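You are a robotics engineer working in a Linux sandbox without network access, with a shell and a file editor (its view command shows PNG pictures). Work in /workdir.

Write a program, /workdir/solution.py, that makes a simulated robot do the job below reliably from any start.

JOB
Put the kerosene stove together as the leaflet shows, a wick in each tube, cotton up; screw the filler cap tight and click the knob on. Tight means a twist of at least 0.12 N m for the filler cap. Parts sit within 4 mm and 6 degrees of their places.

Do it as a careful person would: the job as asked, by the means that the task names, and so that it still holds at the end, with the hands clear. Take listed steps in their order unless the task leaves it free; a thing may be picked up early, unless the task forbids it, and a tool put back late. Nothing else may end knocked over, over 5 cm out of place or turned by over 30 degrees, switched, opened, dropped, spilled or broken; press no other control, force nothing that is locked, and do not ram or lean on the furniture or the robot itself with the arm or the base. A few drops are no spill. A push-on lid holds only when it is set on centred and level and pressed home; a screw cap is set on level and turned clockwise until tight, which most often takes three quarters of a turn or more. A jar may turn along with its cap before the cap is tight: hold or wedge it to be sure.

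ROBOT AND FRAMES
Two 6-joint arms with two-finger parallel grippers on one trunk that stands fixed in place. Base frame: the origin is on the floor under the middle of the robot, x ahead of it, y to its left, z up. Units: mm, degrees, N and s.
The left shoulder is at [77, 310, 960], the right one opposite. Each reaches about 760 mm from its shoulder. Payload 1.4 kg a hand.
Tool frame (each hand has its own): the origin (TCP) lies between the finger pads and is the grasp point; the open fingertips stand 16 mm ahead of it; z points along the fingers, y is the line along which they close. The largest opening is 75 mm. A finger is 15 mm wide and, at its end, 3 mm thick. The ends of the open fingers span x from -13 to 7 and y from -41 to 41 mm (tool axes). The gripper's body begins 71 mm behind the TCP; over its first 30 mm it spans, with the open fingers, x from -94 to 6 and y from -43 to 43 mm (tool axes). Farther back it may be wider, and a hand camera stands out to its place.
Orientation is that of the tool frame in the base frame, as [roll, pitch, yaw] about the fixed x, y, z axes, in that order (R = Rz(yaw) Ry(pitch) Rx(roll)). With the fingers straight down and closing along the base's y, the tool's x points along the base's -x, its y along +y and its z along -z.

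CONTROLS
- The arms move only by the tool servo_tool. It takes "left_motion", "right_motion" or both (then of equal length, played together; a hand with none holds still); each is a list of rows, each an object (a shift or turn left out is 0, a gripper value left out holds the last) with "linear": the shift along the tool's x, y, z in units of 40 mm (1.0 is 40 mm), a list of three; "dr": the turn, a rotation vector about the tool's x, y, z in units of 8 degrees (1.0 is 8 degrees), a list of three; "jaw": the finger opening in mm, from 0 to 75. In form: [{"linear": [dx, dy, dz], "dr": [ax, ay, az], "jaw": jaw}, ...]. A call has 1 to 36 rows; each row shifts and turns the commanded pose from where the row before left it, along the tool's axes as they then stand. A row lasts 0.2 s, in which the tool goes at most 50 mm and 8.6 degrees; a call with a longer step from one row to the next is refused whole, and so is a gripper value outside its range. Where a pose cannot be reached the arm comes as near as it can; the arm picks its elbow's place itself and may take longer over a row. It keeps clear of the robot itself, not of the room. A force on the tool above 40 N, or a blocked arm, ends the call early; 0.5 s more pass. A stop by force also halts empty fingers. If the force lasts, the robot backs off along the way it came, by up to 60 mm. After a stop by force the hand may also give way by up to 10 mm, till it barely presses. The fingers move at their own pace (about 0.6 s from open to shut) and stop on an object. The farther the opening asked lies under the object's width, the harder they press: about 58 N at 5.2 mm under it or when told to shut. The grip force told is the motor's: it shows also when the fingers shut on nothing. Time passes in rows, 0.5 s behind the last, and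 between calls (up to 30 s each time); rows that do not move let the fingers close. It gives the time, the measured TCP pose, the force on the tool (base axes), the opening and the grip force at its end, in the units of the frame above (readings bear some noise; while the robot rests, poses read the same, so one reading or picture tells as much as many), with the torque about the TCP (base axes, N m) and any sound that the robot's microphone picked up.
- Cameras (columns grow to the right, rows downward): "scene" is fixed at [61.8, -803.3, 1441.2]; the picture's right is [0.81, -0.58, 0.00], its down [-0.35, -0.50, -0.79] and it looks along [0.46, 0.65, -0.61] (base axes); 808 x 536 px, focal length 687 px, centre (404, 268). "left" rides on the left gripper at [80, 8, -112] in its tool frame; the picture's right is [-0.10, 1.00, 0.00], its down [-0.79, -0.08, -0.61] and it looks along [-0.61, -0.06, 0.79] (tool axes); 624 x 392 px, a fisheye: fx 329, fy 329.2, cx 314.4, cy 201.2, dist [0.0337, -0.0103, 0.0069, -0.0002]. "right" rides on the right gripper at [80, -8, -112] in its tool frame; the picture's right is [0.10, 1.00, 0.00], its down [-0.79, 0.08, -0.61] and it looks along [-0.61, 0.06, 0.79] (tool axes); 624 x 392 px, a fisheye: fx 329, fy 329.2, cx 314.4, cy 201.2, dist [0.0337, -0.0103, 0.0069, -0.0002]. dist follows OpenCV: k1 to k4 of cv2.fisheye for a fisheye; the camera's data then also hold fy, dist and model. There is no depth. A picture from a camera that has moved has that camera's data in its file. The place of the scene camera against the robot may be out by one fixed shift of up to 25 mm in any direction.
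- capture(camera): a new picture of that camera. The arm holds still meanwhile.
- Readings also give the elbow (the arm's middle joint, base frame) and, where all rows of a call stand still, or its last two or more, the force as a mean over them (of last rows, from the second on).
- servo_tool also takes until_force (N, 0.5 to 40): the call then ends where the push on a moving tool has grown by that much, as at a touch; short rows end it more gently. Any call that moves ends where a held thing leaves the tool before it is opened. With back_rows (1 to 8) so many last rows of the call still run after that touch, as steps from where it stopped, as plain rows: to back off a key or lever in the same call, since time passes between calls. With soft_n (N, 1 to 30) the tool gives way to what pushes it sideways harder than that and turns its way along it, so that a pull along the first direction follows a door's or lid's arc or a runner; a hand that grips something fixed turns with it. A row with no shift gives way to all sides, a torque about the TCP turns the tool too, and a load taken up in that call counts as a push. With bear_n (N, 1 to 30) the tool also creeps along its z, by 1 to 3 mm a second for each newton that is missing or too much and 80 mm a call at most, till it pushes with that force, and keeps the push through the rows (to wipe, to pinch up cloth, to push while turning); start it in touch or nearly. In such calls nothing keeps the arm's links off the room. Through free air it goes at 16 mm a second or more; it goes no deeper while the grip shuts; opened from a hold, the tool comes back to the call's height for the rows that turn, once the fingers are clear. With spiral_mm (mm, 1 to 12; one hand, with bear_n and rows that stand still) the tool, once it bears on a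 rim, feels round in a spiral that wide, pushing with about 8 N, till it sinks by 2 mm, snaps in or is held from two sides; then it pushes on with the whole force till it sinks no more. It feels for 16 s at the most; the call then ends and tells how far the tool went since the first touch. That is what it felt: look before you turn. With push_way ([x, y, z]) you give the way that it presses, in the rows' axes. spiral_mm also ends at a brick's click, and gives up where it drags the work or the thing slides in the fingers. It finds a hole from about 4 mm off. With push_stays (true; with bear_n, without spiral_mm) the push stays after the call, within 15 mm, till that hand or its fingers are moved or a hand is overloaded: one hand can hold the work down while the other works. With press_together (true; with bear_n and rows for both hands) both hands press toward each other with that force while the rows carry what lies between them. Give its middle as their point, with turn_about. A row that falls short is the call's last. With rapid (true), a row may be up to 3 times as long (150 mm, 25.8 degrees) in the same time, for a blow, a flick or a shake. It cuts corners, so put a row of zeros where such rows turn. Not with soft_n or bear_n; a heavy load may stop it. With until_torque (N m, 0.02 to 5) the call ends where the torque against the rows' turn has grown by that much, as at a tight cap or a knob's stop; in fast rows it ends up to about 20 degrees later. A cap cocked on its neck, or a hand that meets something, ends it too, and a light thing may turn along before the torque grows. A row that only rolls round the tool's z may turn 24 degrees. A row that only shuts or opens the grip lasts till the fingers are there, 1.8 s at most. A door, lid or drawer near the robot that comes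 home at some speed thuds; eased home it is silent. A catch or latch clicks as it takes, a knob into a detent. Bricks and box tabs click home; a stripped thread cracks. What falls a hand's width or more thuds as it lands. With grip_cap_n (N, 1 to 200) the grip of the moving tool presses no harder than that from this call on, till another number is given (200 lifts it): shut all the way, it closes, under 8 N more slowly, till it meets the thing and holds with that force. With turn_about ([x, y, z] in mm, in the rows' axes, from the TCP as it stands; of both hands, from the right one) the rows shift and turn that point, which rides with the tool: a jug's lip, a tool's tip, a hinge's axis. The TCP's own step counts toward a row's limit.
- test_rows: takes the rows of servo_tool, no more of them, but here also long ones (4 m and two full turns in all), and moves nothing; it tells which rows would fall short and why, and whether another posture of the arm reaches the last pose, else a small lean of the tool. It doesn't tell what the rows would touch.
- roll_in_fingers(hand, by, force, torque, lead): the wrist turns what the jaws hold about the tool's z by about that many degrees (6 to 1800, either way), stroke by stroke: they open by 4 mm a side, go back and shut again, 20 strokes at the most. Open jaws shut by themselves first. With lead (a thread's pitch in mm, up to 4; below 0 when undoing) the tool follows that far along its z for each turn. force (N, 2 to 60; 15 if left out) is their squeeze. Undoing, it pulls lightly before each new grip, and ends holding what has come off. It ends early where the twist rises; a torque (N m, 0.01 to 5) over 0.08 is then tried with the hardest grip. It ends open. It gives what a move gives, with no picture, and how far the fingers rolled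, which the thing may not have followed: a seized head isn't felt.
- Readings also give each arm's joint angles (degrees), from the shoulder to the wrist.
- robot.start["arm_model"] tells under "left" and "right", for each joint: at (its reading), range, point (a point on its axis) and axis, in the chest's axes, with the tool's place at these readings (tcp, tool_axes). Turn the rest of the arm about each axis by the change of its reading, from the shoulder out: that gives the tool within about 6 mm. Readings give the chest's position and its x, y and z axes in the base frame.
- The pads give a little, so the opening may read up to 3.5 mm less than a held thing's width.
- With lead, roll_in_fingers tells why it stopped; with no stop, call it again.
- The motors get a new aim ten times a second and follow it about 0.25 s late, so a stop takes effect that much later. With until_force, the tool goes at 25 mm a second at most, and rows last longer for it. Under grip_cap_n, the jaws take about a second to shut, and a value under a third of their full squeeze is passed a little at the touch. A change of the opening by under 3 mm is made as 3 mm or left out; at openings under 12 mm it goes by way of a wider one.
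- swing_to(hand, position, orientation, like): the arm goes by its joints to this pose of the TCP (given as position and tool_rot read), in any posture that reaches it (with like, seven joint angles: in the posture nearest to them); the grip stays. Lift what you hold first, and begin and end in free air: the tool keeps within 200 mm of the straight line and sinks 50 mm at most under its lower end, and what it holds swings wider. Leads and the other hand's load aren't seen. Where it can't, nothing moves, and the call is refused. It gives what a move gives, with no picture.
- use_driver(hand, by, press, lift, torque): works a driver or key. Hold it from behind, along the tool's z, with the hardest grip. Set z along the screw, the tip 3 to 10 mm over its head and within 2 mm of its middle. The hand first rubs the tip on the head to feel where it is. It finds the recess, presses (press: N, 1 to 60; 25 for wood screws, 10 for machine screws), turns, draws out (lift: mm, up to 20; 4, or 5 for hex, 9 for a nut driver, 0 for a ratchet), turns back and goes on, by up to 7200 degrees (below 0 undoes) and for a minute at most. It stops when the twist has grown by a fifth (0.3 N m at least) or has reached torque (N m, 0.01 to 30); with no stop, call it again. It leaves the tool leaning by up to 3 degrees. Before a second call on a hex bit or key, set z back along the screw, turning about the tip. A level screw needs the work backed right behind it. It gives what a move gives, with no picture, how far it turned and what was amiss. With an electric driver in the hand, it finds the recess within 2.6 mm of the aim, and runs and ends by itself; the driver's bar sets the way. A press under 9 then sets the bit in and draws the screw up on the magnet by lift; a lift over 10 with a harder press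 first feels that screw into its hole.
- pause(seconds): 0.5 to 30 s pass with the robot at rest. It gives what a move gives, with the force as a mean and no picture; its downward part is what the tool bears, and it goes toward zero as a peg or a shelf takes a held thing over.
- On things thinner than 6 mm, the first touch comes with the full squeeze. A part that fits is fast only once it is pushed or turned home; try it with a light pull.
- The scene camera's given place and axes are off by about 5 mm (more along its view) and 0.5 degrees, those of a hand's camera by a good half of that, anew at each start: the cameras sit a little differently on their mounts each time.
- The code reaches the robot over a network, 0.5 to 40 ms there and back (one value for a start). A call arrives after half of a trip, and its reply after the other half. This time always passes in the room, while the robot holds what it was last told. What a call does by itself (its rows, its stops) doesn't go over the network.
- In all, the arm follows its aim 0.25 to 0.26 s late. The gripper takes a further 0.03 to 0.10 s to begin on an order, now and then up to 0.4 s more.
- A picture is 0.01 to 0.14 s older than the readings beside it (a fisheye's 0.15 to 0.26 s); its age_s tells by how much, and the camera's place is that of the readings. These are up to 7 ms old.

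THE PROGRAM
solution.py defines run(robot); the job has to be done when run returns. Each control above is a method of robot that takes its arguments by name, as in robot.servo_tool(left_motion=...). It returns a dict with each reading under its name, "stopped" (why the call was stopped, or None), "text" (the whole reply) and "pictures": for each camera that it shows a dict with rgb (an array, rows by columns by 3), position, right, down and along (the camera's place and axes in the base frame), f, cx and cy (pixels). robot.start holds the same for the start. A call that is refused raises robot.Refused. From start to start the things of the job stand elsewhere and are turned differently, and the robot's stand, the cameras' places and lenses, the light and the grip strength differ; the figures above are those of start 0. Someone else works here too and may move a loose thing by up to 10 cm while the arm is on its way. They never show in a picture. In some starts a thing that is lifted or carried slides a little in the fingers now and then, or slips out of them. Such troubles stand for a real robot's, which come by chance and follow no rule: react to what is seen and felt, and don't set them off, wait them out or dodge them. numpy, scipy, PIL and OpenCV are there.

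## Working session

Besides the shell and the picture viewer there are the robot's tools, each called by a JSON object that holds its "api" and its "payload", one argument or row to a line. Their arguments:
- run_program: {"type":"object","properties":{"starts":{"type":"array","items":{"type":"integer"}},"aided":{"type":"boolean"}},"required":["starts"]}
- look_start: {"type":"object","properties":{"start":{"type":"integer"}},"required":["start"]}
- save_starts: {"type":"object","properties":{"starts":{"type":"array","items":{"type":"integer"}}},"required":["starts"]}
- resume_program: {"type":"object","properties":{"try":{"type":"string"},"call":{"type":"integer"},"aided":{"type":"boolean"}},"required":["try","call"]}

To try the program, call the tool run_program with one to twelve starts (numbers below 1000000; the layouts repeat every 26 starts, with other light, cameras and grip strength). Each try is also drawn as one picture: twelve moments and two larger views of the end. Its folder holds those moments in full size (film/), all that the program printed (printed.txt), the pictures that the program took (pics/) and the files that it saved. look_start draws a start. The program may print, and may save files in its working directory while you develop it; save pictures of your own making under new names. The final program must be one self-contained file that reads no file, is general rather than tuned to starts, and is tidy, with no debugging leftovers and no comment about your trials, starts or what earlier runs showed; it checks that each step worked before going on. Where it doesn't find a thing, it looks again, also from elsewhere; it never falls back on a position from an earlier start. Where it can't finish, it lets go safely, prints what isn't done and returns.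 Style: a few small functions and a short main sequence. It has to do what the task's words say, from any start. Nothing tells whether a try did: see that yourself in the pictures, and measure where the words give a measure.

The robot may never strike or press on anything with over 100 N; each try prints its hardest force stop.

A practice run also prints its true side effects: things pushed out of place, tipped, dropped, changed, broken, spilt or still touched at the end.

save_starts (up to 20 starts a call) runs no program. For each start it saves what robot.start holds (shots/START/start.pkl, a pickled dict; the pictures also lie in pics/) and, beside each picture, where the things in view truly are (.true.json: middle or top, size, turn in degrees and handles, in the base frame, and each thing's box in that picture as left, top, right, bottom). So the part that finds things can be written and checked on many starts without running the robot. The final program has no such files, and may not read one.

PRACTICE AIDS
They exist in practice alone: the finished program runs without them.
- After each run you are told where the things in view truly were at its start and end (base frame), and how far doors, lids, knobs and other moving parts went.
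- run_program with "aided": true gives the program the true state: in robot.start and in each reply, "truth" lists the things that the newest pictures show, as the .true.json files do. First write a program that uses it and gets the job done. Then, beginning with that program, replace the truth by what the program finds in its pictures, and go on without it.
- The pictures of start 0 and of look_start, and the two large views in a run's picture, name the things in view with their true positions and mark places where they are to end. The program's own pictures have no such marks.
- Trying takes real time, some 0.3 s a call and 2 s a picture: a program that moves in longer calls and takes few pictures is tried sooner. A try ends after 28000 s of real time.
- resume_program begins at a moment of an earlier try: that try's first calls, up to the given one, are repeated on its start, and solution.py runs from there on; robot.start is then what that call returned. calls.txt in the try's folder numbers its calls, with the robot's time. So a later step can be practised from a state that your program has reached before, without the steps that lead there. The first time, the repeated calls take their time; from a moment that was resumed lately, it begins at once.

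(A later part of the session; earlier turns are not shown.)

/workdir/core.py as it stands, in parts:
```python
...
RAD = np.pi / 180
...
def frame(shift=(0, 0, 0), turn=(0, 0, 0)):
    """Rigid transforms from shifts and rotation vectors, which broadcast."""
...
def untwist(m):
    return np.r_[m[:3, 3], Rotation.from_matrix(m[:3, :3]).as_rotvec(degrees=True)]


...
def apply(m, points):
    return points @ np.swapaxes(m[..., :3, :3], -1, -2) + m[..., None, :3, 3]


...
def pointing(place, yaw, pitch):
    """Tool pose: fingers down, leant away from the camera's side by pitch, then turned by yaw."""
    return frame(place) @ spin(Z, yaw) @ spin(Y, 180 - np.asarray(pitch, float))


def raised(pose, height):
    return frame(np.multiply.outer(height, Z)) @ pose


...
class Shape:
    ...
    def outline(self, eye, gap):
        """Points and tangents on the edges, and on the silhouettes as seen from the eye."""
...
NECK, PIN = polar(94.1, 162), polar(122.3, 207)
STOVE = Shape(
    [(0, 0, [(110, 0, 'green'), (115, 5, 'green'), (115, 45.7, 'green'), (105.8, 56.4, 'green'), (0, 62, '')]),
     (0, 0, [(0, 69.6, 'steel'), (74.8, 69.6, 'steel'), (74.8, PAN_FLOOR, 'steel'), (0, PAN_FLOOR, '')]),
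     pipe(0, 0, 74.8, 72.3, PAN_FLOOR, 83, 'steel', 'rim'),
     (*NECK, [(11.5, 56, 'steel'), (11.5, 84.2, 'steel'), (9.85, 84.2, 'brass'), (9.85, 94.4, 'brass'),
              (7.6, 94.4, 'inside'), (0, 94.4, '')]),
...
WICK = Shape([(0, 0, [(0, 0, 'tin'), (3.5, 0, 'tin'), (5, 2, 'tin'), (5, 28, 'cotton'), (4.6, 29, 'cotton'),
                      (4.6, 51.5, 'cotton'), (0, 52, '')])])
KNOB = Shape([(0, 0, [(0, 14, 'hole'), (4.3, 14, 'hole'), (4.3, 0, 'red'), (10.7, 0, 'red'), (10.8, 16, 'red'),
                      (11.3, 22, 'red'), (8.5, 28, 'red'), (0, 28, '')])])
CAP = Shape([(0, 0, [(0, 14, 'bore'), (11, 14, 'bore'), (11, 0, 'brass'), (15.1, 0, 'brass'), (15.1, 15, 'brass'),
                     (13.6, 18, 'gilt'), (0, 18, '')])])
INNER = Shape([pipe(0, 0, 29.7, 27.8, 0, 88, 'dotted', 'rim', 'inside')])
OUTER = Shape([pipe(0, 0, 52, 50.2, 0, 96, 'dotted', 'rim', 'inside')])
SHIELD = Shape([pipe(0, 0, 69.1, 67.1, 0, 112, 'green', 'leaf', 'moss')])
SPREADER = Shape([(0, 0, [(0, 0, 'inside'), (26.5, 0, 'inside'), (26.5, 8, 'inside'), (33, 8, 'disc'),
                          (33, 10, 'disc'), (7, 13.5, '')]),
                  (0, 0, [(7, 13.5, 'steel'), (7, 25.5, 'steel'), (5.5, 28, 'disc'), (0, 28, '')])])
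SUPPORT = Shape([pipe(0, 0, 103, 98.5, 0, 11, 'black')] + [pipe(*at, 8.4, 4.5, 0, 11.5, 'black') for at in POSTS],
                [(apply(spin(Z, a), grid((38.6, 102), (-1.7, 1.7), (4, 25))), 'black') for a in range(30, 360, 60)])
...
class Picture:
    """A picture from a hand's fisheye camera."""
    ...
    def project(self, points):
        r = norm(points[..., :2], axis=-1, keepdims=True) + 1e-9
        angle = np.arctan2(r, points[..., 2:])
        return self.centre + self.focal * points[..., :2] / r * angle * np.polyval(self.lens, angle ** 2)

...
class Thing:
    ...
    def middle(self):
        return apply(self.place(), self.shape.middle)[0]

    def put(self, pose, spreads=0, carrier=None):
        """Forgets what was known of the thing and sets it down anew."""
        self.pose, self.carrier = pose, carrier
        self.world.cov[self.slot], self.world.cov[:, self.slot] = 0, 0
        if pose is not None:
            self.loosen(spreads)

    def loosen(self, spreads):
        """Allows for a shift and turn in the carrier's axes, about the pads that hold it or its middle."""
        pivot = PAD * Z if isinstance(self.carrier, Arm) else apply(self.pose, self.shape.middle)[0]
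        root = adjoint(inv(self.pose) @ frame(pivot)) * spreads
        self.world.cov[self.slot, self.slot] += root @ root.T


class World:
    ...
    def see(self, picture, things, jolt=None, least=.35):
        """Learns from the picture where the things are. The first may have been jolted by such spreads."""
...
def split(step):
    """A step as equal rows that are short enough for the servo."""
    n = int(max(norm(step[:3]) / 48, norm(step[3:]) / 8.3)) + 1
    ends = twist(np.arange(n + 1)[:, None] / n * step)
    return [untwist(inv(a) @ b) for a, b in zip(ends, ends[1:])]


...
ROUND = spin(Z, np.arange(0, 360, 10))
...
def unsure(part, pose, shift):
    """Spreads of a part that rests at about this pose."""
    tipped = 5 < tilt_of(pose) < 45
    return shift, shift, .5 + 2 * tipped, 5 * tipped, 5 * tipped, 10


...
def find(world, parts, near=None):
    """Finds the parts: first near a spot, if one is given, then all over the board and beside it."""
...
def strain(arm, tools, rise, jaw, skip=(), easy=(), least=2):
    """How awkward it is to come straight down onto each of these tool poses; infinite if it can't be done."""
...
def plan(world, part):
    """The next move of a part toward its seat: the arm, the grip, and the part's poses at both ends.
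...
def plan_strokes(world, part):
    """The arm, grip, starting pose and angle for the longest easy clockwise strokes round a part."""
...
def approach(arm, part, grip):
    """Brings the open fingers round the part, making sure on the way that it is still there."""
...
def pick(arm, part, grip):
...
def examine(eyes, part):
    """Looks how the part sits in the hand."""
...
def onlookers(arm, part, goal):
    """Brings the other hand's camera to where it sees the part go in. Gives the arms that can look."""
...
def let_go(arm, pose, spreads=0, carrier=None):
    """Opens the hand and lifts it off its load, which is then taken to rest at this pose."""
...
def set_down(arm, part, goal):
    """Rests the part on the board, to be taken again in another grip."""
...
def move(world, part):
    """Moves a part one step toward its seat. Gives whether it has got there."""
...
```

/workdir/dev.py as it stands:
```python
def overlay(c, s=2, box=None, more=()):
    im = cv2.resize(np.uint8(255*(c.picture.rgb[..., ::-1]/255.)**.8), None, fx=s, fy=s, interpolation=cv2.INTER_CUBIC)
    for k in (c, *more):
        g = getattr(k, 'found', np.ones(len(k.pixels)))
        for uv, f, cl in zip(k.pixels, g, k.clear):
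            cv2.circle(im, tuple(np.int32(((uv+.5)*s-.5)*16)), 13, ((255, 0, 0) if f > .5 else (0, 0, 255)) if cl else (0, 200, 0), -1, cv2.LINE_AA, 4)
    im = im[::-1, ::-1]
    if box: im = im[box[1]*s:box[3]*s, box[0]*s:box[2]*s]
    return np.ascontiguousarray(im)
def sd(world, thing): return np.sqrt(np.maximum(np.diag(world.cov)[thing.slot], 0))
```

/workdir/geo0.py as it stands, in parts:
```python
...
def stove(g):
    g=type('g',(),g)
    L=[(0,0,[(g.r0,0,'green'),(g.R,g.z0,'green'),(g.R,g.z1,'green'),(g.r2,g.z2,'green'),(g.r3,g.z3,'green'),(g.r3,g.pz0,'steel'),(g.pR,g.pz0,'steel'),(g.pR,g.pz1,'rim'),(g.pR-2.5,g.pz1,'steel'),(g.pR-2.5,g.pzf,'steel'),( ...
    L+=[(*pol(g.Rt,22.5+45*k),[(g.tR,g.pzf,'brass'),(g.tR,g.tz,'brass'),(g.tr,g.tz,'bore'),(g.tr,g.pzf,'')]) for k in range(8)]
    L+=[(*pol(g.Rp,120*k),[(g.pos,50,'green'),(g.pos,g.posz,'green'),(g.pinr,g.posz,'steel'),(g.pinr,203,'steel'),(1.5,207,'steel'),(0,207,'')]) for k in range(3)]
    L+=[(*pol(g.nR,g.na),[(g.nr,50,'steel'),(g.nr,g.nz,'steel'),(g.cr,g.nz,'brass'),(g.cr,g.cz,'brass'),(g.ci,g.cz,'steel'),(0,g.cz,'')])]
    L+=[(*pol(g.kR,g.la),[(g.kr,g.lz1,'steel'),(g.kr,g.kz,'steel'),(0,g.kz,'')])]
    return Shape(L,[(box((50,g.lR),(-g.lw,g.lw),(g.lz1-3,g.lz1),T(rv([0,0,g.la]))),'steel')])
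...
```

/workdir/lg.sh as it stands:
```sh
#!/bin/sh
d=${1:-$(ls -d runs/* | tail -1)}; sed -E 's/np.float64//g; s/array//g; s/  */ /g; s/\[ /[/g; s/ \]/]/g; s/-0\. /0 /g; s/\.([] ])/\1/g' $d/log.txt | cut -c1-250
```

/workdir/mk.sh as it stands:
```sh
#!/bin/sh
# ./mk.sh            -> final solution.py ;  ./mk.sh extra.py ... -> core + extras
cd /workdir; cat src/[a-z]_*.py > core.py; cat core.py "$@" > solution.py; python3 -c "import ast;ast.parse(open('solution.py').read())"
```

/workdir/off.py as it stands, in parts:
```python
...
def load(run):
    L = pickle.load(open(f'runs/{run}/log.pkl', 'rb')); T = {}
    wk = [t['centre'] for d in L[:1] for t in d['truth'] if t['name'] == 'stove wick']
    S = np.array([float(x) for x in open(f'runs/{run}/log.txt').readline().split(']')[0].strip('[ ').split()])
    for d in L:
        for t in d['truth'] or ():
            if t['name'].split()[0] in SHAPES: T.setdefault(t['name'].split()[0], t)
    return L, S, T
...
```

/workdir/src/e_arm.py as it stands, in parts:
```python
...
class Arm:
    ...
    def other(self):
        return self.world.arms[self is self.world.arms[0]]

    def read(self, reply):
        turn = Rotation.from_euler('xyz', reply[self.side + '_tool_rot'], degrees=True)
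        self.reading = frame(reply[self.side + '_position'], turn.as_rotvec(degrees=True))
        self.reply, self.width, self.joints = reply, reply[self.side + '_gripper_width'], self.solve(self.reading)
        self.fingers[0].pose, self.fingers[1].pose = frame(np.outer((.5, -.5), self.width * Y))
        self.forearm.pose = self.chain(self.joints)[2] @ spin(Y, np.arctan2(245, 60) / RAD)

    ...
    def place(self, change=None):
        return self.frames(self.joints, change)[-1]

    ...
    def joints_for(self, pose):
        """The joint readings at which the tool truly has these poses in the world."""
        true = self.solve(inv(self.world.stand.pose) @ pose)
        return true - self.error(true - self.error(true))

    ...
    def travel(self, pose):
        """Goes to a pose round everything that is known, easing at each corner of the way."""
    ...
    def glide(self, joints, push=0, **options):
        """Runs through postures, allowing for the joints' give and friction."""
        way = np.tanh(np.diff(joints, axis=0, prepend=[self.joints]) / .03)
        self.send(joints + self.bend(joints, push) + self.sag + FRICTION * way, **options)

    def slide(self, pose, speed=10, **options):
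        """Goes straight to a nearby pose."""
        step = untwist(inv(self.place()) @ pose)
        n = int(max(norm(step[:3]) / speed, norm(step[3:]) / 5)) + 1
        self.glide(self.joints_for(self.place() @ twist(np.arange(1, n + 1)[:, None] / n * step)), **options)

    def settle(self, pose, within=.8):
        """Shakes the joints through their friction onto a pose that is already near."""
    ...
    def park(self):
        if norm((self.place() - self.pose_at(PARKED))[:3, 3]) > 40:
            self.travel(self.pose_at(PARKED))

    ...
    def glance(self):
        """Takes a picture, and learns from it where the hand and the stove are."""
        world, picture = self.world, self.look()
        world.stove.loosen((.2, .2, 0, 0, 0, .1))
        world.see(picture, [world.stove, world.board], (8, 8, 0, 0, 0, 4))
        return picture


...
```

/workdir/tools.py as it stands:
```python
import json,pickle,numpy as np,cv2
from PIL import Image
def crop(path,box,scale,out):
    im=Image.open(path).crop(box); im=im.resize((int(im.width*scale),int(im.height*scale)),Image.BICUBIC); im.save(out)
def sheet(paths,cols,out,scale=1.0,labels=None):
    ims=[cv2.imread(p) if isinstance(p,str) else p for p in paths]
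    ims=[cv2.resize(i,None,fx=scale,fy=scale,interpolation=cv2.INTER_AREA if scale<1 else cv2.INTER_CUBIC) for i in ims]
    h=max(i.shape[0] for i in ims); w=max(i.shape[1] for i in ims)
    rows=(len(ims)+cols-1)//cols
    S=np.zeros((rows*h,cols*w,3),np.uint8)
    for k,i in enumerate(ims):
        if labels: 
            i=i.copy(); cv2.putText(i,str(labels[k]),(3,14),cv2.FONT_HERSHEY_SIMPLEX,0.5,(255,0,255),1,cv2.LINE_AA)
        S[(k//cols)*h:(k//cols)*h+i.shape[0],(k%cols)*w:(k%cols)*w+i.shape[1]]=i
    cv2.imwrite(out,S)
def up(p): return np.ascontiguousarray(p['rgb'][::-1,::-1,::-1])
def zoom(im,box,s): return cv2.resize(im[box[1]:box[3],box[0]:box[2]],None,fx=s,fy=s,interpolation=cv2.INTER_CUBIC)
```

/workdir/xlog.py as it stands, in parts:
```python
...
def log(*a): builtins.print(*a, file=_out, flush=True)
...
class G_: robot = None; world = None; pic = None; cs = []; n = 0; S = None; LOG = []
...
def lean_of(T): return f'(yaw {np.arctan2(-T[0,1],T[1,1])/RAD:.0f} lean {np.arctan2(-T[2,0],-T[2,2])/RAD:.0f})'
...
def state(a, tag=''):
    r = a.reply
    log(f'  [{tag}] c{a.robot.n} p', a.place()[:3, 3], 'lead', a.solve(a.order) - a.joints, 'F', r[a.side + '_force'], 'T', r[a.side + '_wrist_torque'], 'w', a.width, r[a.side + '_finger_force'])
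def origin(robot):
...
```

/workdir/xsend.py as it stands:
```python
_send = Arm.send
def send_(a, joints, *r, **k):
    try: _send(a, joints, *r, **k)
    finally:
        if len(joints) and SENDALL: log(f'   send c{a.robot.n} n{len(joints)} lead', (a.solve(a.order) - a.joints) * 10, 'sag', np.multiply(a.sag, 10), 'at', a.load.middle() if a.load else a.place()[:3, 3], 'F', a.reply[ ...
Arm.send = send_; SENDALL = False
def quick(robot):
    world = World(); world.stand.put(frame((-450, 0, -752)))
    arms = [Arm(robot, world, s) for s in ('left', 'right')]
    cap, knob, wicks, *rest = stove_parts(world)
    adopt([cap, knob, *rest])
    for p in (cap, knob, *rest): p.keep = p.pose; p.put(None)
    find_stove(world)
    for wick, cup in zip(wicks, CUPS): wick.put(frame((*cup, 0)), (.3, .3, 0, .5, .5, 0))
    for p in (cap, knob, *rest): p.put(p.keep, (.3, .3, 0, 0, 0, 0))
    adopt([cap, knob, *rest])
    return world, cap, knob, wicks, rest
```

```bash
cd /workdir && ./lg.sh | tail -n +7
```

```text
< plan 1.0s left pick(yaw -21 lean 20) place(yaw -40 lean 20) pad [-1.03 0 14.82] final True [-88.92 28.34 90]
> pick c7 filler cap left
 p6 c10 l filler cap 0.74 0.74 d [0.85 0.1 0.12 0 0 0] at [-207.17 206.79 9.12] true[-0.83 0.21 -0.12] t0/0
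 p7 c12 l filler cap 0.70 0.70 d [0 0.05 0.14 0 0 0] at [-207.15 206.84 9.27] true[-0.85 0.16 -0.27] t0/0
 p8 c14 l filler cap 0.72 0.73 d [-0.03 0.05 0.08 0 0 -0] at [-207.15 206.91 9.34] true[-0.85 0.09 -0.34] t0/0
 p9 c17 l filler cap 0.79 0.82 d [1.5 -0.03 0.32 0 -1.51 -0] at [-205.95 207.5 48.28] true[-1.05 0.5 -0.28] t0/1
< pick 15.0s width 29.0 force 51.2
> insert c17 filler cap left
 p10 c20 l filler cap 0.78 0.79 d [-0.09 -0.09 0.05 -0.17 0.16 -0.01] at [-93.42 27.53 123.35] true[0.05 0.22 -1.35] t2/1
 p11 c21 r filler cap 0.70 0.71 d [-0.06 0.01 0 0.07 0.05 -0] at [-93.66 27.49 123.32] true[0.14 -0.03 -1.32] t2/1
 p12 c23 l filler cap 0.75 0.76 d [-0.04 -0.04 0 -0.12 0.04 -0] at [-91.72 26.91 112.2] true[0.02 0.64 -1.2] t1/0
 p13 c24 r filler cap 0.59 0.65 d [0.18 0.01 -0.09 0.05 -1.88 -0.01] at [-91.82 26.92 112.12] true[0.23 0.39 -1.12] t1/2
 p14 c29 l filler cap 0.64 0.71 d [-0.12 -0.12 0.09 -0.28 1.88 -0.01] at [-88.61 28.2 112.4] true[-0.24 0.19 -0.4] t3/2
 p15 c30 r filler cap 0.65 0.65 d [-0.14 0 0.1 -0.06 0.09 0.01] at [-88.63 28.17 112.54] true[0.44 -0.12 -0.54] t3/2
 p16 c32 l filler cap 0.79 0.79 d [0.24 -0.01 -0.05 -0.14 -0.79 0.01] at [-89.78 28.16 99.91] true[0.86 -0.09 -0.91] t0/1
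 p17 c33 r filler cap 0.61 0.66 d [0.03 0 0 -0.02 -0.04 0] at [-89.65 28.26 99.96] true[1.32 -0.07 -0.96] t0/1
< insert 38.3s eyes 2 at [-0.42 -0.57 0.96 -0.27 -0.57 0.18]
> seated c35 filler cap
 p18 c36 l filler cap 0.67 0.65 d [-0.01 -0.38 0.81 0.16 -0.65 -0] at [-89.27 27.98 99.81] true[0.61 0.33 -0.81] t0/1
 p19 c37 r filler cap 0.73 0.74 d [-0.19 0.24 0.31 0.17 -0.11 -0] at [-89.11 28.1 100.11] true[0.86 0.09 -1.11] t0/1
< seated 2.9s True [-0.24 -0.12 1.12 0.33 -0.77 0]
right (yaw 90 lean 40) 120 [-4.5 0 17.36]
 p20 c40 r filler cap 0.77 0.77 d [-0.5 0.03 0.02 0.16 -0.03 -0] at [-89.12 27.59 100.14] true[0.35 0.48 -1.14] t0/1
 p21 c42 r filler cap 0.75 0.76 d [0.14 0.09 -0.14 0.35 -0.13 -0] at [-89.23 27.69 99.98] true[0.19 0.5 -0.98] t0/1
 p22 c44 r filler cap 0.76 0.79 d [0.23 0.07 -0.16 0.12 -0.01 -0] at [-89.33 27.88 99.8] true[0.23 0.12 -0.8] t0/1
 [grip] c45 p [-88.95 23.8 107.16] lead [0.25 0.22 -0.07 0.39 0.12 0.1] F [-1.6, -0.3, -0.5] T [-0.01, -0.02, -0.02] w 29.1 19.6
 30 lead [0.34 -0.05 1.1 0.84 -0.82 1.01] F [1.6 -0.4 2.2] T [-0.02 -0.19 0.08] miss [-0.28 -0.08 0.68] z 106.1
 60 lead [0.11 0.58 -0.08 2.14 -0.63 0.86] F [-0.6 -0.1 0.3] T [-0.19 -0.13 0.01] miss [-0.29 0.2 0.88] z 104.1
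 90 lead [0.05 0.82 -0.34 1.72 -0.91 0.7] F [-0.5 0.3 1] T [-0.19 -0.02 0.05] miss [0.12 0.9 1.13] z 103.8
 120 lead [-0.09 0.98 -0.47 0.8 -1.05 0.06] F [-2.2 -3.3 0.8] T [-0.01 0.13 0.01] miss [0.83 1.35 0.5] z 103.8
 p23 c50 r filler cap 0.77 0.82 d [-0.2 0.19 -0.72 -0.54 0.53 0.01] at [-89.58 27.74 99.08] true[-0.49 0.11 -1.08] t0/1
 stove [-0.13 -1.34 0 0 0 -0.12]
 p24 c53 r filler cap 0.76 d [0 -0.1 -0.01 0.21 -0.3 -0] at [-89.52 27.63 99.07] true[-0.65 0.16 -1.07] t0/1
 [grip] c54 p [-89.43 24.29 108.34] lead [-0.1 0.12 -0.01 0.2 -0.02 -0.03] F [0.8, 0.6, 1.6] T [-0.04, -0.01, -0.02] w 29.0 16.6
 150 lead [0.36 0.08 1.38 0.41 -1.06 0.81] F [1.5 1.2 2.2] T [-0.06 -0.02 0.08] miss [-0.1 0.13 0.49] z 107.6
 180 lead [0.19 0.83 0.15 2.03 -0.48 0.66] F [-0.6 -1.4 2.1] T [0 -0.03 0.02] miss [-0.03 -0.09 0.54] z 106.6
 210 lead [0.15 0.97 0.06 1.76 -0.16 0.69] F [-0.9 -1.7 1.6] T [0 0.01 0.04] miss [0.08 0.04 0.63] z 107.1
 240 lead [0.22 1.6 -0.92 1.89 -0.01 1.18] F [-0.3 -2.2 -0.3] T [-0.11 0.16 0.08] miss [0.4 0.11 0.87] z 107.7
 p25 c59 r filler cap 0.72 0.79 d [-0.1 -0.29 -0.77 -0.35 0.31 0] at [-89.23 27.6 98.31] true[-0.86 0.16 -0.31] t0/1
 stove [-0.17 -1.48 0 0 0 -0.16]
 p26 c62 r filler cap 0.76 d [0.1 0.23 0.13 0.43 -0.38 -0.01] at [-89.42 27.54 98.44] true[-0.64 0.08 -0.44] t0/1
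 [grip] c63 p [-89.35 24.22 106.44] lead [-0.15 0.07 -0.18 0.44 0.25 -0.22] F [-2.2, -1.3, 0.1] T [0.02, -0.06, -0.01] w 29.0 18.8
 270 lead [0.32 0.16 0.85 1.21 -0.79 0.53] F [2.1 0.3 1] T [0 0.07 0.04] miss [-0.02 -0.12 0.26] z 105.9
 300 lead [0.23 0.78 0.03 2.2 -0.51 0.72] F [0.9 -0.7 0.2] T [-0.09 -0.04 0.05] miss [-0.06 -0.09 0.56] z 105.1
 330 lead [0.23 0.8 0.09 1.72 -0.11 0.51] F [-0.2 -1.7 0.2] T [-0.03 0.02 0.03] miss [0.03 0.13 0.39] z 105.3
 360 lead [0.24 0.6 0.6 0.3 0.29 0.23] F [-2.1 -3.7 1.5] T [0.11 -0.11 0.03] miss [-0.05 0.34 0.06] z 105.9
 p27 c68 r filler cap 0.75 0.80 d [0.42 0.15 -0.33 -0.16 0.23 0] at [-89.56 28.01 98.12] true[-0.31 -0.3 -1.12] t0/1
 stove [0.04 -1.58 0 0 0 -0.19]
 p28 c71 r filler cap 0.76 d [0.01 -0.05 -0.42 0.26 -0.29 -0] at [-89.54 27.84 97.7] true[-0.7 -0.28 -0.7] t0/0
 [grip] c73 p [-90.1 23.99 105.36] lead [-0.05 -0.2 0.15 -0.02 -0.14 -0.19] F [-0.9, -0.7, 1.5] T [0.06, -0.1, 0.0] w 29.1 18.3
 390 lead [0.45 0.15 0.89 0.91 -0.85 0.66] F [3 -0.3 3] T [0.02 -0.08 0.05] miss [-0.16 0.07 0.25] z 104.7
 420 lead [0.23 0.72 0.19 1.68 -0.43 0.62] F [-0.7 -1.1 1.6] T [-0.11 -0.12 0.07] miss [-0.31 0.23 0.44] z 103.8
 450 lead [0.23 0.89 -0.16 1.94 -0.23 0.69] F [0.3 -0.4 0.9] T [-0.22 0.13 0.03] miss [0.04 0.16 0.59] z 104.1
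 480 lead [0.22 1.06 -0.34 1.27 0.13 0.7] F [-1.5 -1.8 0.8] T [0.01 -0.03 0.06] miss [0.15 0.26 0.47] z 104.6
 p29 c78 r filler cap 0.77 0.83 d [-0.11 0.09 -0.58 -0.15 0.46 0] at [-89.61 27.81 97.14] true[-0.45 -0.07 -1.14] t0/0
 stove [-0.2 -1.67 0 0 0 -0.26]
 p30 c81 r filler cap 0.74 d [-0.03 -0.04 -0.08 0.18 -0.36 -0] at [-89.6 27.61 97.07] true[-0.56 -0.05 -1.07] t0/0
 [grip] c82 p [-89.56 23.9 106.42] lead [-0.2 0.11 0.09 -0.05 0.12 -0.14] F [0.4, 0.4, 0.7] T [-0.04, -0.03, -0.01] w 29.0 16.9
 510 lead [0.42 0.25 1.12 0.69 -0.86 0.59] F [1.7 0.5 1.7] T [0.05 -0.02 0.06] miss [-0.06 0.01 0.24] z 105.8
 540 lead [0.21 0.93 0 2.16 -0.38 0.59] F [-2.1 -2.2 1.5] T [0.04 -0.03 0.06] miss [0 -0.18 0.41] z 104.8
 570 lead [0.29 1.05 -0.11 1.97 -0.16 0.77] F [-1.2 -1.7 1.2] T [0.09 0.01 0.1] miss [0.11 -0.06 0.56] z 105.2
 600 lead [0.36 1.01 0.19 0.62 0.2 0.4] F [-1.3 -3.7 1] T [0.04 -0.02 0.04] miss [0.16 0.23 0.09] z 105.8
 p31 c87 r filler cap 0.72 0.74 d [0.31 0.1 -0.27 -0.27 0.2 0] at [-89.7 27.96 96.81] true[-0.28 -0.33 -0.81] t0/1
 stove [-0.1 -1.75 0 0 0 -0.24]
 p32 c90 r filler cap 0.73 d [0.01 -0.02 -0.44 0.17 -0.25 -0] at [-89.69 27.86 96.37] true[-0.47 -0.34 -0.37] t0/1
 [grip] c93 p [-90.38 22.34 103.41] lead [0.12 0.06 -0.54 0.3 -0.17 -0.07] F [-2.8, -1.3, -0.2] T [0.06, -0.03, 0.0] w 29.1 18.6
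 630 lead [0.46 0.22 0.71 0.57 -0.72 0.48] F [1 0 3.1] T [0.15 -0.04 0.05] miss [-0.42 0.43 0.06] z 102.6
 660 lead [0.31 0.8 -0.08 1.59 -0.57 0.34] F [-0.2 -0.5 1.8] T [0.02 0.01 0.05] miss [-0.24 0.6 0.31] z 101.8
 690 lead [0.38 1.17 -0.84 2.38 -0.75 0.7] F [0.3 -0.8 0.2] T [-0.08 0.04 0.09] miss [0.36 0.45 0.79] z 102.0
 720 lead [0.27 1.43 -1.2 1.94 0.01 0.72] F [-2.4 -4.4 0.1] T [-0.02 0.09 0.07] miss [0.34 0.26 0.52] z 102.8
 p33 c98 r filler cap 0.76 0.81 d [-0.5 -0.29 -0.66 -0.29 0.3 0] at [-89.41 27.42 95.71] true[-0.68 0.09 -0.71] t0/1
 stove [-0.19 -1.8 0 0 0 -0.2]
 p34 c101 r filler cap 0.77 d [0.31 0.3 0.16 0.27 -0.63 -0.01] at [-89.72 27.58 95.85] true[-0.49 -0.1 -0.85] t0/1
 [grip] c103 p [-90.01 23.24 103.78] lead [0.02 0.08 -0.39 0.33 -0.03 -0.04] F [-0.1, -0.2, 0.0] T [0.04, 0.01, -0.01] w 29.1 17.7
 750 lead [0.41 0.39 0.29 1.37 -0.54 0.35] F [1.4 -0.5 2.8] T [-0.04 0.03 0.04] miss [-0.23 -0.03 -0.12] z 102.7
 780 lead [0.21 0.81 -0.2 2.04 -0.27 0.43] F [-0.1 -0.2 1.1] T [-0.12 -0.04 0.04] miss [-0.26 0.15 0.3] z 101.7
 810 lead [0.26 0.79 0.01 1.53 -0.13 0.45] F [-1.1 -1.6 1.2] T [-0.13 -0.09 0.04] miss [-0.11 0.36 0.4] z 102.4
 840 lead [0.23 1.22 -0.79 1.62 0.45 0.79] F [-1.4 -2.9 0.9] T [-0.12 0.01 0.05] miss [-0.07 0.05 0.52] z 102.9
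 p35 c108 r filler cap 0.80 0.82 d [0.19 0.12 -0.28 -0.24 0.36 0] at [-89.83 27.83 95.59] true[-0.15 -0.24 -1.59] t0/1
 stove [-0.11 -1.78 0 0 0 -0.24]
 p36 c111 r filler cap 0.76 d [0.07 0.02 -0.54 0.24 -0.13 -0] at [-89.87 27.81 95.04] true[-0.44 -0.38 -1.04] t0/1
 [grip] c114 p [-89.74 21.65 102.57] lead [0.22 -0.02 -0.15 -0.08 0.1 0.15] F [-0.9, -1.1, 0.1] T [-0.04, -0.06, -0.02] w 29.0 17.1
 870 lead [0.66 0.31 0.55 0.86 -0.97 0.77] F [1.4 0.2 1.8] T [-0.02 -0.08 0.02] miss [-0.24 0.17 0.31] z 101.8
 900 lead [0.31 0.97 -0.4 2.05 -0.48 0.62] F [-0.8 -0.9 0.3] T [-0.01 -0.02 0.07] miss [-0.27 0.17 0.49] z 100.9
 930 lead [0.24 1.18 -0.79 2.35 -0.29 0.81] F [0.7 -1.1 0.6] T [-0.14 0.07 0.06] miss [0.03 0.08 0.8] z 101.4
 960 lead [0.35 1.31 -0.87 1.65 0.03 0.94] F [-1.7 -2.3 0.1] T [-0.12 0.07 0.03] miss [0.16 0.28 0.65] z 101.9
 p37 c119 r filler cap 0.79 0.82 d [0.03 0.07 -0.18 -0.18 0.24 0] at [-89.94 27.89 94.87] true[-0.17 -0.4 -0.87] t0/1
 stove [-0.21 -1.84 0 0 0 -0.2]
 p38 c122 r filler cap 0.74 d [0.01 -0.15 -0.41 0.14 -0.39 -0] at [-89.78 27.77 94.47] true[-0.49 -0.39 -0.47] t0/1
 [grip] c123 p [-89.55 23.3 104.68] lead [-0.12 0.41 -0.34 0.26 0.04 -0.13] F [1.7, 0.2, 0.6] T [-0.05, 0.01, 0.01] w 29.0 18.2
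 990 lead [0.52 0.61 0.49 1.28 -0.78 0.37] F [2.9 -0.2 1.9] T [-0.06 0 0.04] miss [0.11 -0.22 0.05] z 103.8
 1020 lead [0.38 1.08 -0.17 2.1 -0.59 0.86] F [-1.7 -0.6 1.7] T [-0.09 -0.09 0.1] miss [-0.08 -0.16 0.67] z 102.7
 1050 lead [0.26 1.15 -0.31 2.08 0.16 0.61] F [-1.2 -2.9 1.8] T [-0.02 -0.02 0.06] miss [0.01 -0.31 0.39] z 103.1
 1080 lead [0.16 1.35 -0.72 1.53 0.94 1.01] F [-0.5 -4.4 1.3] T [0.08 0.04 0.3] miss [-0.46 -0.39 0.71] z 103.5
 p39 c128 r filler cap 0.74 0.81 d [-0.18 -0.46 -0.92 -0.21 0.31 0] at [-89.37 27.67 93.56] true[-0.95 -0.01 -0.56] t0/1
 stove [-0.47 -1.79 0 0 0 -0.28]
 p40 c131 r filler cap 0.74 d [0.17 0.41 0.32 0.3 -0.79 -0.01] at [-89.74 27.62 93.88] true[-0.59 -0.13 -0.88] t0/1
END 310s cpu 37s calls 133 pics 41
```

```bash
cd /workdir
cat > x9.py <<'EOF'
np.set_printoptions(precision=2)
def cap_test(world, cap):
    while move(world, cap) is None: pass
    arm, grip, angle = plan_strokes(world, cap); log(arm.side, lean_of(cap.place() @ grip), angle, grip[:3, 3])
    approach(arm, cap, grip)
    axis = inv(world.stove.place()) @ cap.place(); yaw = np.arctan2(axis[1, 0], axis[0, 0]) / RAD; total = 0; forces = [20, 20, 32, 200]; step = 40; force = 20; span = angle
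    for stroke in range(16):
        h = 90 - min(total / 180, 6)
        tool = lambda a: world.stove.place() @ frame((*NECK, h), np.multiply.outer(yaw - a, Z)) @ grip
        arm.settle(tool(0), 1); arm.grip(0, force); out = []; tight = False
        for a in np.arange(0, span, step):
            arm.glide(arm.joints_for(tool(a + np.linspace(0, step, step // 7 + 2)[1:])), push=2)
            r = arm.reply; total += step; out.append(r[arm.side + '_wrist_torque'][2])
            if out[-1] > .18 and step > 10: tight = True; break
        arm.glance(); log(f'  {total} force {force} {r[arm.side + "_finger_force"]} Tz', out, 'stove', untwist(world.stove.place()), [t['yaw'] for t in robot_truth() if 'cap' in t['name']])
        arm.grip(41); arm.glide(arm.joints_for(tool(np.linspace(a + step, 0, angle // 7 + 1))))
        if tight or step < 10:
            if not forces: break
            force, step, span = forces.pop(0), 4, 24
    arm.slide(raised(arm.place(), 40)); cap.put(frame((*NECK, 84)), 0, world.stove)
def robot_truth(): return G_.robot.truth or ()
def knob_test(world, knob):
    near = knob.middle(); knob.put(None); find(world, [knob], near)
    while True:
        arm, grip, pose, goal, final = plan(world, knob)
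        knob.put(pose, unsure(knob, pose, 2)); pick(arm, knob, grip)
        if final: break
        set_down(arm, knob, goal)
    goal = inv(world.stove.place()) @ goal
    tool = lambda h: raised(world.stove.place() @ goal, h) @ inv(knob.pose)
    arm.travel(tool(35)); eyes = onlookers(arm, knob, world.stove.place() @ goal); examine(eyes, knob)
    arm.slide(tool(19))
    for _ in range(2): arm.settle(tool(19), .5); examine(eyes, knob)
    for h in (10, 4, -2, -8):
        arm.slide(tool(h), 3); examine(eyes, knob); state(arm, h)
    arm.slide(raised(arm.place(), .1))
    let_go(arm, inv(world.stove.place()) @ knob.place(), (1, 1, 2, 2, 2, 0), world.stove)
    for e in eyes: world.see(e.glance(), [knob])
    leans = np.arange(10, 41, 5)
    tools = (raised(world.stove.place() @ frame((*PIN, 0)), knob.middle()[2] + 14) @ ROUND[:, None] @ pointing(0 * Z, 0, leans) @ frame((-6, 0, -16)))
    costs = np.array([strain(a, tools.reshape(-1, 4, 4), 40, 0, [*a.other().body, knob]).reshape(36, -1) + ((leans - 10) / 10) ** 2 for a in world.arms])
    k, i, j = np.unravel_index(costs.argmin(), costs.shape); arm = world.arms[k]; T = inv(world.stove.place()) @ tools[i, j]; log('press', arm.side, lean_of(T), costs.min())
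    top = lambda h: raised(world.stove.place() @ T, h)
    arm.other().park(); arm.jaw = 40; arm.travel(top(40)); arm.glance(); arm.slide(top(8)); arm.glance(); arm.grip(0); arm.settle(top(8)); arm.slide(top(0), 3); state(arm, 'touch')
    last = 0
    for f in (4, 8, 12, 16, 20, 25, 30, 35):
        q = arm.joints_for(raised(top(0), (arm.place() - top(0))[2, 3]))
        arm.glide(np.array([q] * 3), push=np.linspace(last, f, 4)[1:]); last = f; state(arm, f'push {f}')
        if 'click' in arm.reply['text']: break
    arm.glide(np.array([arm.joints] * 3), push=np.linspace(last, 0, 4)[1:]); arm.slide(top(40)); arm.grip(60)
    knob.loosen((.5, .5, 4, 1, 1, 0)); world.see(arm.glance(), [knob])
@guarded
def run(robot):
    world, cap, knob, wicks, rest = quick(robot)
    try: knob_test(world, knob)
    except Trouble as e: log(e); return
    cap_test(world, cap)
EOF
./mk.sh dev.py xlog.py xsend.py x9.py
```

```text
(no output)
```

{"api": "run_program", "payload": {
  "starts": [2],
  "aided": true
}}

```text
start 2: the program ran to its end; ended at 136 s after 69 calls; force stops 0; side effects: stove knob is still touched; picture: runs/021_start2/film.png
truly, at the start (base frame, mm): stove wick middle [375.0, 305.0, 778.0], turned -90.0 degrees; stove wick middle [375.0, 267.0, 778.0], turned -90.0 degrees; stove wick middle [375.0, 229.0, 778.0], turned -90.0 degrees; stove wick middle [375.0, 191.0, 778.0], turned -90.0 degrees; stove wick middle [375.0, 153.0, 778.0], turned -90.0 degrees; stove wick middle [375.0, 115.0, 778.0], turned -90.0 degrees; stove wick middle [375.0, 77.0, 778.0], turned -90.0 degrees; stove wick middle [375.0, 39.0, 778.0], turned -90.0 degrees; inner burner sleeve middle [422.0, -442.0, 796.0], turned 32.0 degrees; outer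 burner sleeve middle [405.0, -315.0, 800.0], turned -90.0 degrees; heat shield middle [648.0, -264.0, 808.0], turned -26.0 degrees; flame spreader middle [355.0, -199.0, 766.0], turned 56.0 degrees; pan support middle [530.0, 242.0, 765.0], turned -167.0 degrees; filler cap middle [327.0, 177.0, 761.0], turned 69.0 degrees; lever knob middle [363.0, -43.0, 763.0], turned 88.0 degrees; cream work board middle [490.0, -30.0, 753.0], turned -90.0 degrees
truly, at the end (base frame, mm): stove wick middle [375.0, 305.0, 778.0], turned -90.0 degrees; stove wick middle [375.0, 267.0, 778.0], turned -90.0 degrees; stove wick middle [375.0, 229.0, 778.0], turned -90.0 degrees; stove wick middle [375.0, 191.0, 778.0], turned -90.0 degrees; stove wick middle [375.0, 153.0, 778.0], turned -90.0 degrees; stove wick middle [375.0, 115.0, 778.0], turned -90.0 degrees; stove wick middle [375.0, 77.0, 778.0], turned -90.0 degrees; stove wick middle [375.0, 39.0, 778.0], turned -90.0 degrees; inner burner sleeve middle [422.0, -442.0, 796.0], turned 32.0 degrees; outer burner sleeve middle [405.0, -315.0, 800.0], turned -90.0 degrees; heat shield middle [648.0, -264.0, 808.0], turned -26.0 degrees; flame spreader middle [355.0, -199.0, 766.0], turned 56.0 degrees; pan support middle [530.0, 242.0, 765.0], turned -166.0 degrees; filler cap middle [327.0, 177.0, 761.0], turned 69.0 degrees; lever knob middle [426.0, -85.0, 832.0], turned -78.0 degrees; stove tank middle [533.0, -30.0, 855.0], turned -90.0 degrees
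```

```bash
cd /workdir && ./lg.sh | tail -n +6 | grep -v "filler cap 0"
```

```text
> find c7
 p6 identify knob 1.06 [-172.21 -12.67 11.24] true[0.21 -0.33 -0.24] t89/90
 p7 identify knob 1.08 [-171.88 -12.29 11.21] true[-0.12 -0.71 -0.21] t89/90
< find 13.7s ok
> plan c12 knob
< plan 1.6s right pick(yaw 88 lean 40) place(yaw -80 lean -50) pad [2.3 0 18.93] final True [-108.85 -55.91 66]
> pick c12 knob right
 p8 c14 r knob 0.78 0.78 d [-0.09 0.43 -0.92 -0.15 0 -0] at [-172.32 -11.35 11.12] true[0.32 -1.65 -0.12] t89/90
 p9 c17 r knob 0.67 0.71 d [0.48 -0.09 0.22 -0.13 0 -0] at [-172.17 -11.59 11.65] true[0.17 -1.41 -0.65] t89/90
 p10 c19 r knob 0.57 0.67 d [0.15 -0.09 -1.83 -0.75 0 -0] at [-172.19 -9.85 11.81] true[0.19 -3.15 -0.81] t89/90
 p11 c23 r knob 0.68 0.70 d [0.39 0.31 -0.47 0.15 1.33 -0.05] at [-174.05 -10.49 51.42] true[0.05 -1.51 -0.42] t89/88
< pick 15.8s width 21.9 force 50.1
 p12 c27 r knob 0.55 0.69 d [-2.8 0.06 1.66 0.01 7.52 -0.03] at [-107.98 -59.02 115.61] true[0.2 -0.88 0.39] t0/8
 p13 c28 l knob 0.68 0.76 d [1.55 0.02 0.59 0.06 -5.43 0.02] at [-107.85 -59.4 116.15] true[0.25 -0.62 -0.15] t0/2
 p14 c32 r knob 0.67 0.71 d [-1.52 -0.16 0.03 -0.42 5.13 -0.01] at [-108.54 -55.32 98.12] true[0.67 -0.41 -0.12] t2/5
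 p15 c33 l knob 0.73 0.75 d [0.08 0.06 0.36 0.14 -0.16 -0] at [-108.4 -55.37 98.42] true[1.03 -0.35 -0.42] t2/5
 p16 c36 r knob 0.71 0.73 d [-0.11 -0.04 0.04 -0.17 0.52 -0] at [-108.19 -55.79 98.42] true[0.3 -0.88 -0.42] t7/1
 p17 c37 l knob 0.71 0.73 d [0.04 0.02 0.17 0.02 -0.11 -0] at [-108.05 -55.76 98.63] true[0.78 -0.85 -0.63] t7/1
 p18 c39 r knob 0.69 0.72 d [-0.07 -0.04 0.05 -0.14 0.28 -0] at [-108.31 -55.67 94.01] true[0.5 -0.82 -0.01] t7/0
 p19 c40 l knob 0.75 0.77 d [0.02 0 0.18 0 -0.04 -0] at [-108.17 -55.71 94.26] true[0.94 -0.89 -0.26] t7/0
 [10] c40 p [-107.48 -61.86 102.86] lead [0.19 0.9 -0.03 -0.16 -0.51 -0.24] F [0.1, -0.6, 2.3] T [-0.02, 0.04, 0.04] w 21.9 50.8
 p20 c42 r knob 0.72 0.71 d [-0.01 -0.02 0 -0.09 0.26 -0] at [-109.28 -54.09 86.13] true[0.53 -0.46 -0.13] t7/1
 p21 c43 l knob 0.69 0.73 d [0 -0.02 0.02 -0.07 -0.04 -0] at [-109.18 -54.09 86.19] true[0.98 -0.48 -0.19] t7/1
 [4] c43 p [-108.45 -60.2 94.79] lead [0.16 0.47 0.14 -0.21 -0.71 -0.28] F [0.5, -0.8, 1.5] T [0.05, 0.03, -0.04] w 21.9 50.7
 p22 c45 r knob 0.74 0.72 d [-0.02 0 0.02 -0.03 0.15 -0] at [-108.82 -54.35 84] true[0.27 -0.34 0] t7/1
 p23 c46 l knob 0.62 0.67 d [-0.47 -0.02 -0.05 -0.07 -0.51 -0.01] at [-108.85 -53.75 83.98] true[0.75 -0.85 0.02] t7/0
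 [-2] c46 p [-108.08 -60.45 92.6] lead [0.03 0.76 0.35 -0.76 -0.99 0.2] F [-1.1, -0.6, 3.7] T [-0.07, 0.04, -0.02] w 21.9 50.8
 p24 c48 r knob 0.71 0.73 d [-0.06 0.05 -0.07 0.09 1.98 0.02] at [-108.81 -54.19 83.08] true[0.24 -0.34 -0.08] t6/3
 p25 c49 l knob 0.62 0.70 d [1.18 0.02 -0.14 0.03 -4.89 -0.08] at [-108.73 -54.14 82.89] true[0.67 -0.35 0.11] t6/2
 [-8] c49 p [-108.05 -60.58 91.73] lead [-0.09 1.37 0.44 -1.39 -1.34 -0.32] F [-2.3, -0.5, 4.4] T [-0.07, 0.04, -0.01] w 21.9 51.3
 p26 c53 r knob 0.73 d [0.53 0.76 -1.77 0.33 2.44 -0.02] at [-108.36 -55.8 81.92] true[-0.25 0.4 -0.92] t0/1
 p27 c54 l knob 0.70 d [-0.04 -0.05 -0.87 -0.28 -0.12 0.01] at [-107.82 -55.72 81.09] true[-0.23 0.31 -0.09] t0/1
press right (yaw 60 lean 10) 1.4658638792236895
 [touch] c61 p [-106.04 -53.43 114.44] lead [-0.12 0.28 0.87 -0.78 0.37 -0.51] F [1.8, 0.1, 2.1] T [-0.03, 0.04, -0.01] w 0.0 39.5
 [push 4] c62 p [-106.73 -52.54 114.24] lead [-0.14 1.09 0.8 0.13 0.16 -0.07] F [0.1, -0.1, 4.3] T [-0.04, 0.04, -0.01] w 0.0 39.1
 [push 8] c63 p [-106.9 -52.78 113.55] lead [-0.14 1.99 1.83 -0.2 0.21 -0.28] F [1.8, 1.7, 7.6] T [-0.02, 0.06, 0.05] w 0.0 39.3
 [push 12] c64 p [-106.53 -54.1 112.56] lead [0.06 3.18 2.43 -0.16 0.05 -0.12] F [-1.0, 0.2, 11.5] T [-0.05, 0.0, 0.0] w 0.0 39.7
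 [push 16] c65 p [-106.64 -54.67 111.89] lead [0.09 4.74 2.55 0.32 0.1 -0.15] F [-0.7, -0.7, 15.0] T [-0.08, 0.02, -0.02] w 0.0 39.4
 NOTE call 66 None ['heard: snap']
 [push 20] c66 p [-107.01 -54.33 110.26] lead [0.05 5.62 3.52 0.1 -0.02 -0.2] F [-0.8, -0.7, 17.5] T [-0.06, -0.02, 0.03] w 0.0 39.7
 [push 25] c67 p [-108.41 -55.2 108.27] lead [0.02 7.13 4.21 -0.06 -0.01 -0.25] F [1.1, 0.8, 24.3] T [-0.06, -0.03, 0.04] w 0.0 39.9
 [push 30] c68 p [-109.75 -55.86 103.47] lead [-0.12 8.24 5 -0.14 0.23 -0.31] F [-1.0, -0.3, 27.8] T [-0.03, -0.07, 0.04] w 0.0 39.2
 NOTE call 69 stopped in row 5 (right hand): the arm was blocked (hand on something outside); the commanded pose is now the measured one ['stops so far: 1', 'stopped in row 5 (right hand): the arm was blocked (hand on something outside); the commande
the right arm was stopped: stopped in row 5 (right hand): the arm was blocked (hand on something outside); the commanded pose is now the measured one
END 146s cpu 36s calls 69 pics 29
```

```bash
cd /workdir && cat > zo.py <<'EOF'
"""zo.py run name n1 n2 ... : zoomed raw pictures round a part with the model outline (from log.pkl)"""
from core import *
import sys, pickle
from tools import sheet
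run, name = sys.argv[1:3]; L = {d['n']: d for d in pickle.load(open(f'runs/{run}/log.pkl', 'rb'))}; out = []
SH = dict(knob=KNOB, filler=CAP, wick=WICK, inner=INNER, outer=OUTER, heat=SHIELD, flame=SPREADER, pan=SUPPORT, stove=STOVE)[name.split()[0]]
for n in map(int, sys.argv[3:]):
    d = dict(L[n]); d['rgb'] = cv2.imdecode(d['rgb'], 1); p = Picture(d, None); P = inv(d['cam']) @ [v for k, v in d['things'].items() if k.startswith(name)][0]
    c = p.project(apply(P, SH.middle))[0]; r = max(25, 1.35 * SH.radius / norm(apply(P, SH.middle)) * 329); s = 200 / r
    M = np.array([[-s, 0, 200 + s * c[0]], [0, -s, 200 + s * c[1]]]); im = cv2.warpAffine(np.ascontiguousarray(d['rgb'][..., ::-1]), M, (400, 400), flags=cv2.INTER_CUBIC)
    for uv in p.project(apply(P, SH.outline(inv(P)[:3, 3], SH.radius / 10)[0])): cv2.circle(im, tuple(np.int32((M @ [*uv, 1]) * 16)), 14, (255, 255, 0), -1, cv2.LINE_AA, 4)
    out.append(im)
sheet(out, 4, 'v/a.png', labels=sys.argv[3:])
EOF
python3 zo.py 021_start2 knob 8 10 12 13 16 17 26 27
```

```text
(no output)
```

View /workdir/v/a.png

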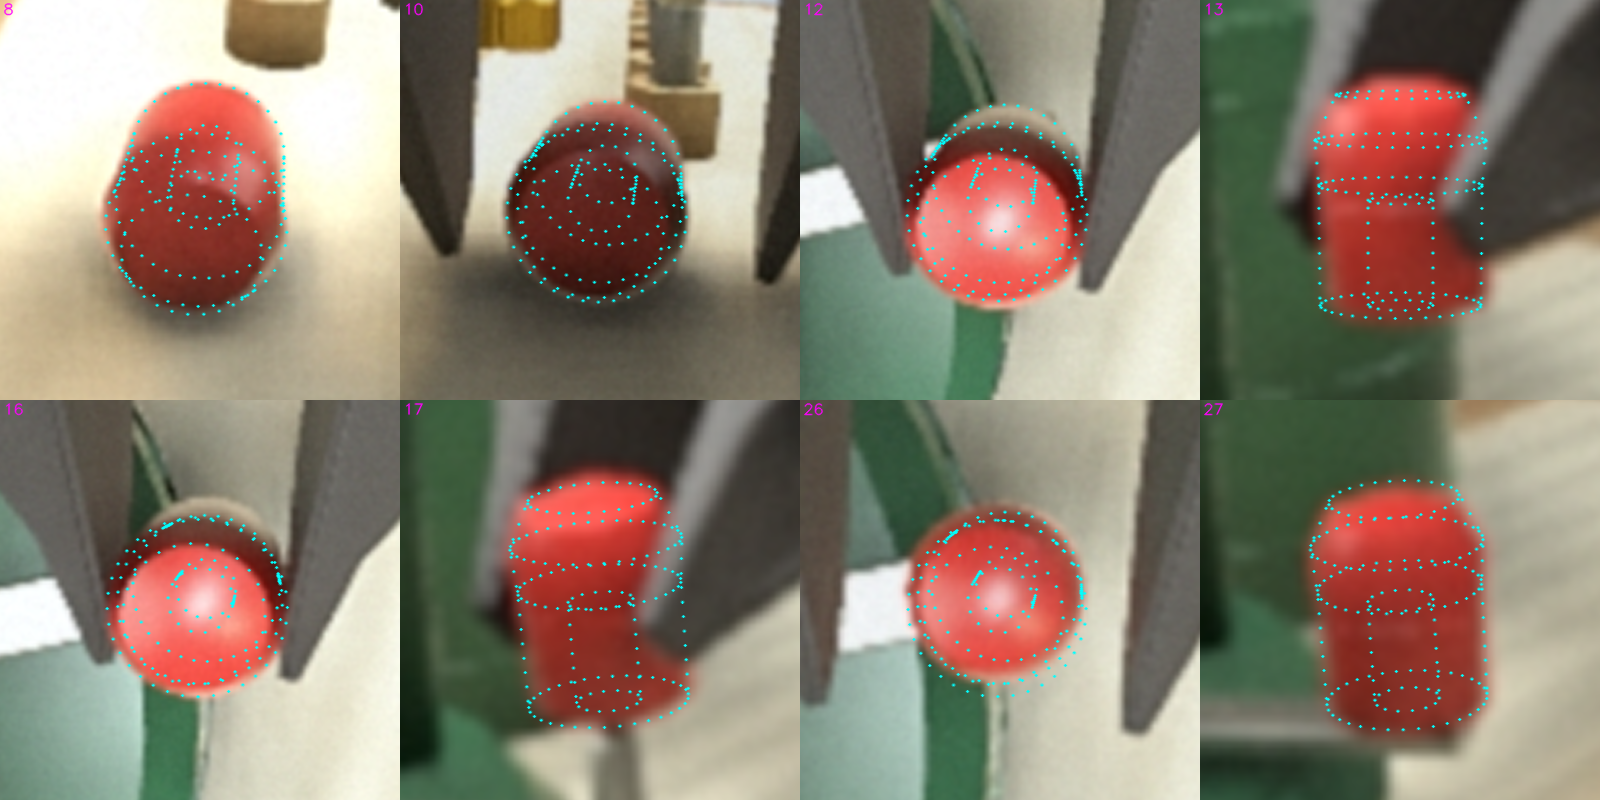

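```bash
cd /workdir
python3 - <<'EOF'
s=open('x9.py').read()
s=s.replace('''    try: knob_test(world, knob)
    except Trouble as e: log(e); return
''','')
open('x9.py','w').write(s)
EOF
./mk.sh dev.py xlog.py xsend.py x9.py
```

```text
(no output)
```

{"api": "run_program", "payload": {
  "starts": [0],
  "aided": true
}}

```text
start 0: the program ran to its end; ended at 364 s after 169 calls; force stops 0; side effects: none; picture: runs/022_start0/film.png
truly, at the start (base frame, mm): stove wick middle [425.0, 205.0, 778.0], turned -90.0 degrees; stove wick middle [425.0, 167.0, 778.0], turned -90.0 degrees; stove wick middle [425.0, 129.0, 778.0], turned -90.0 degrees; stove wick middle [425.0, 91.0, 778.0], turned -90.0 degrees; stove wick middle [425.0, 53.0, 778.0], turned -90.0 degrees; stove wick middle [425.0, 15.0, 778.0], turned -90.0 degrees; stove wick middle [425.0, -23.0, 778.0], turned -90.0 degrees; stove wick middle [425.0, -61.0, 778.0], turned -90.0 degrees; inner burner sleeve middle [598.0, -541.0, 796.0], turned 82.0 degrees; outer burner sleeve middle [393.0, -440.0, 800.0], turned -47.0 degrees; heat shield middle [697.0, -401.0, 808.0], turned 84.0 degrees; flame spreader middle [393.0, -289.0, 766.0], turned -89.0 degrees; pan support middle [590.0, 125.0, 765.0], turned -90.0 degrees; filler cap middle [377.0, -50.0, 761.0], turned -49.0 degrees; lever knob middle [408.0, -106.0, 763.0], turned 103.0 degrees; cream work board middle [540.0, -130.0, 753.0], turned -90.0 degrees
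truly, at the end (base frame, mm): stove wick middle [425.0, 205.0, 778.0], turned -90.0 degrees; stove wick middle [425.0, 167.0, 778.0], turned -90.0 degrees; stove wick middle [425.0, 129.0, 778.0], turned -90.0 degrees; stove wick middle [425.0, 91.0, 778.0], turned -90.0 degrees; stove wick middle [425.0, 53.0, 778.0], turned -90.0 degrees; stove wick middle [425.0, 15.0, 778.0], turned -90.0 degrees; stove wick middle [425.0, -23.0, 778.0], turned -90.0 degrees; stove wick middle [425.0, -61.0, 778.0], turned -90.0 degrees; inner burner sleeve middle [598.0, -541.0, 796.0], turned 82.0 degrees; outer burner sleeve middle [393.0, -440.0, 800.0], turned -47.0 degrees; heat shield middle [697.0, -401.0, 808.0], turned 84.0 degrees; flame spreader middle [393.0, -289.0, 766.0], turned -89.0 degrees; pan support middle [590.0, 125.0, 765.0], turned -90.0 degrees; filler cap middle [496.0, -97.0, 845.0], turned -100.0 degrees; lever knob middle [413.0, -105.0, 763.0], turned 22.0 degrees; stove tank middle [579.0, -138.0, 855.0], turned -98.0 degrees
```

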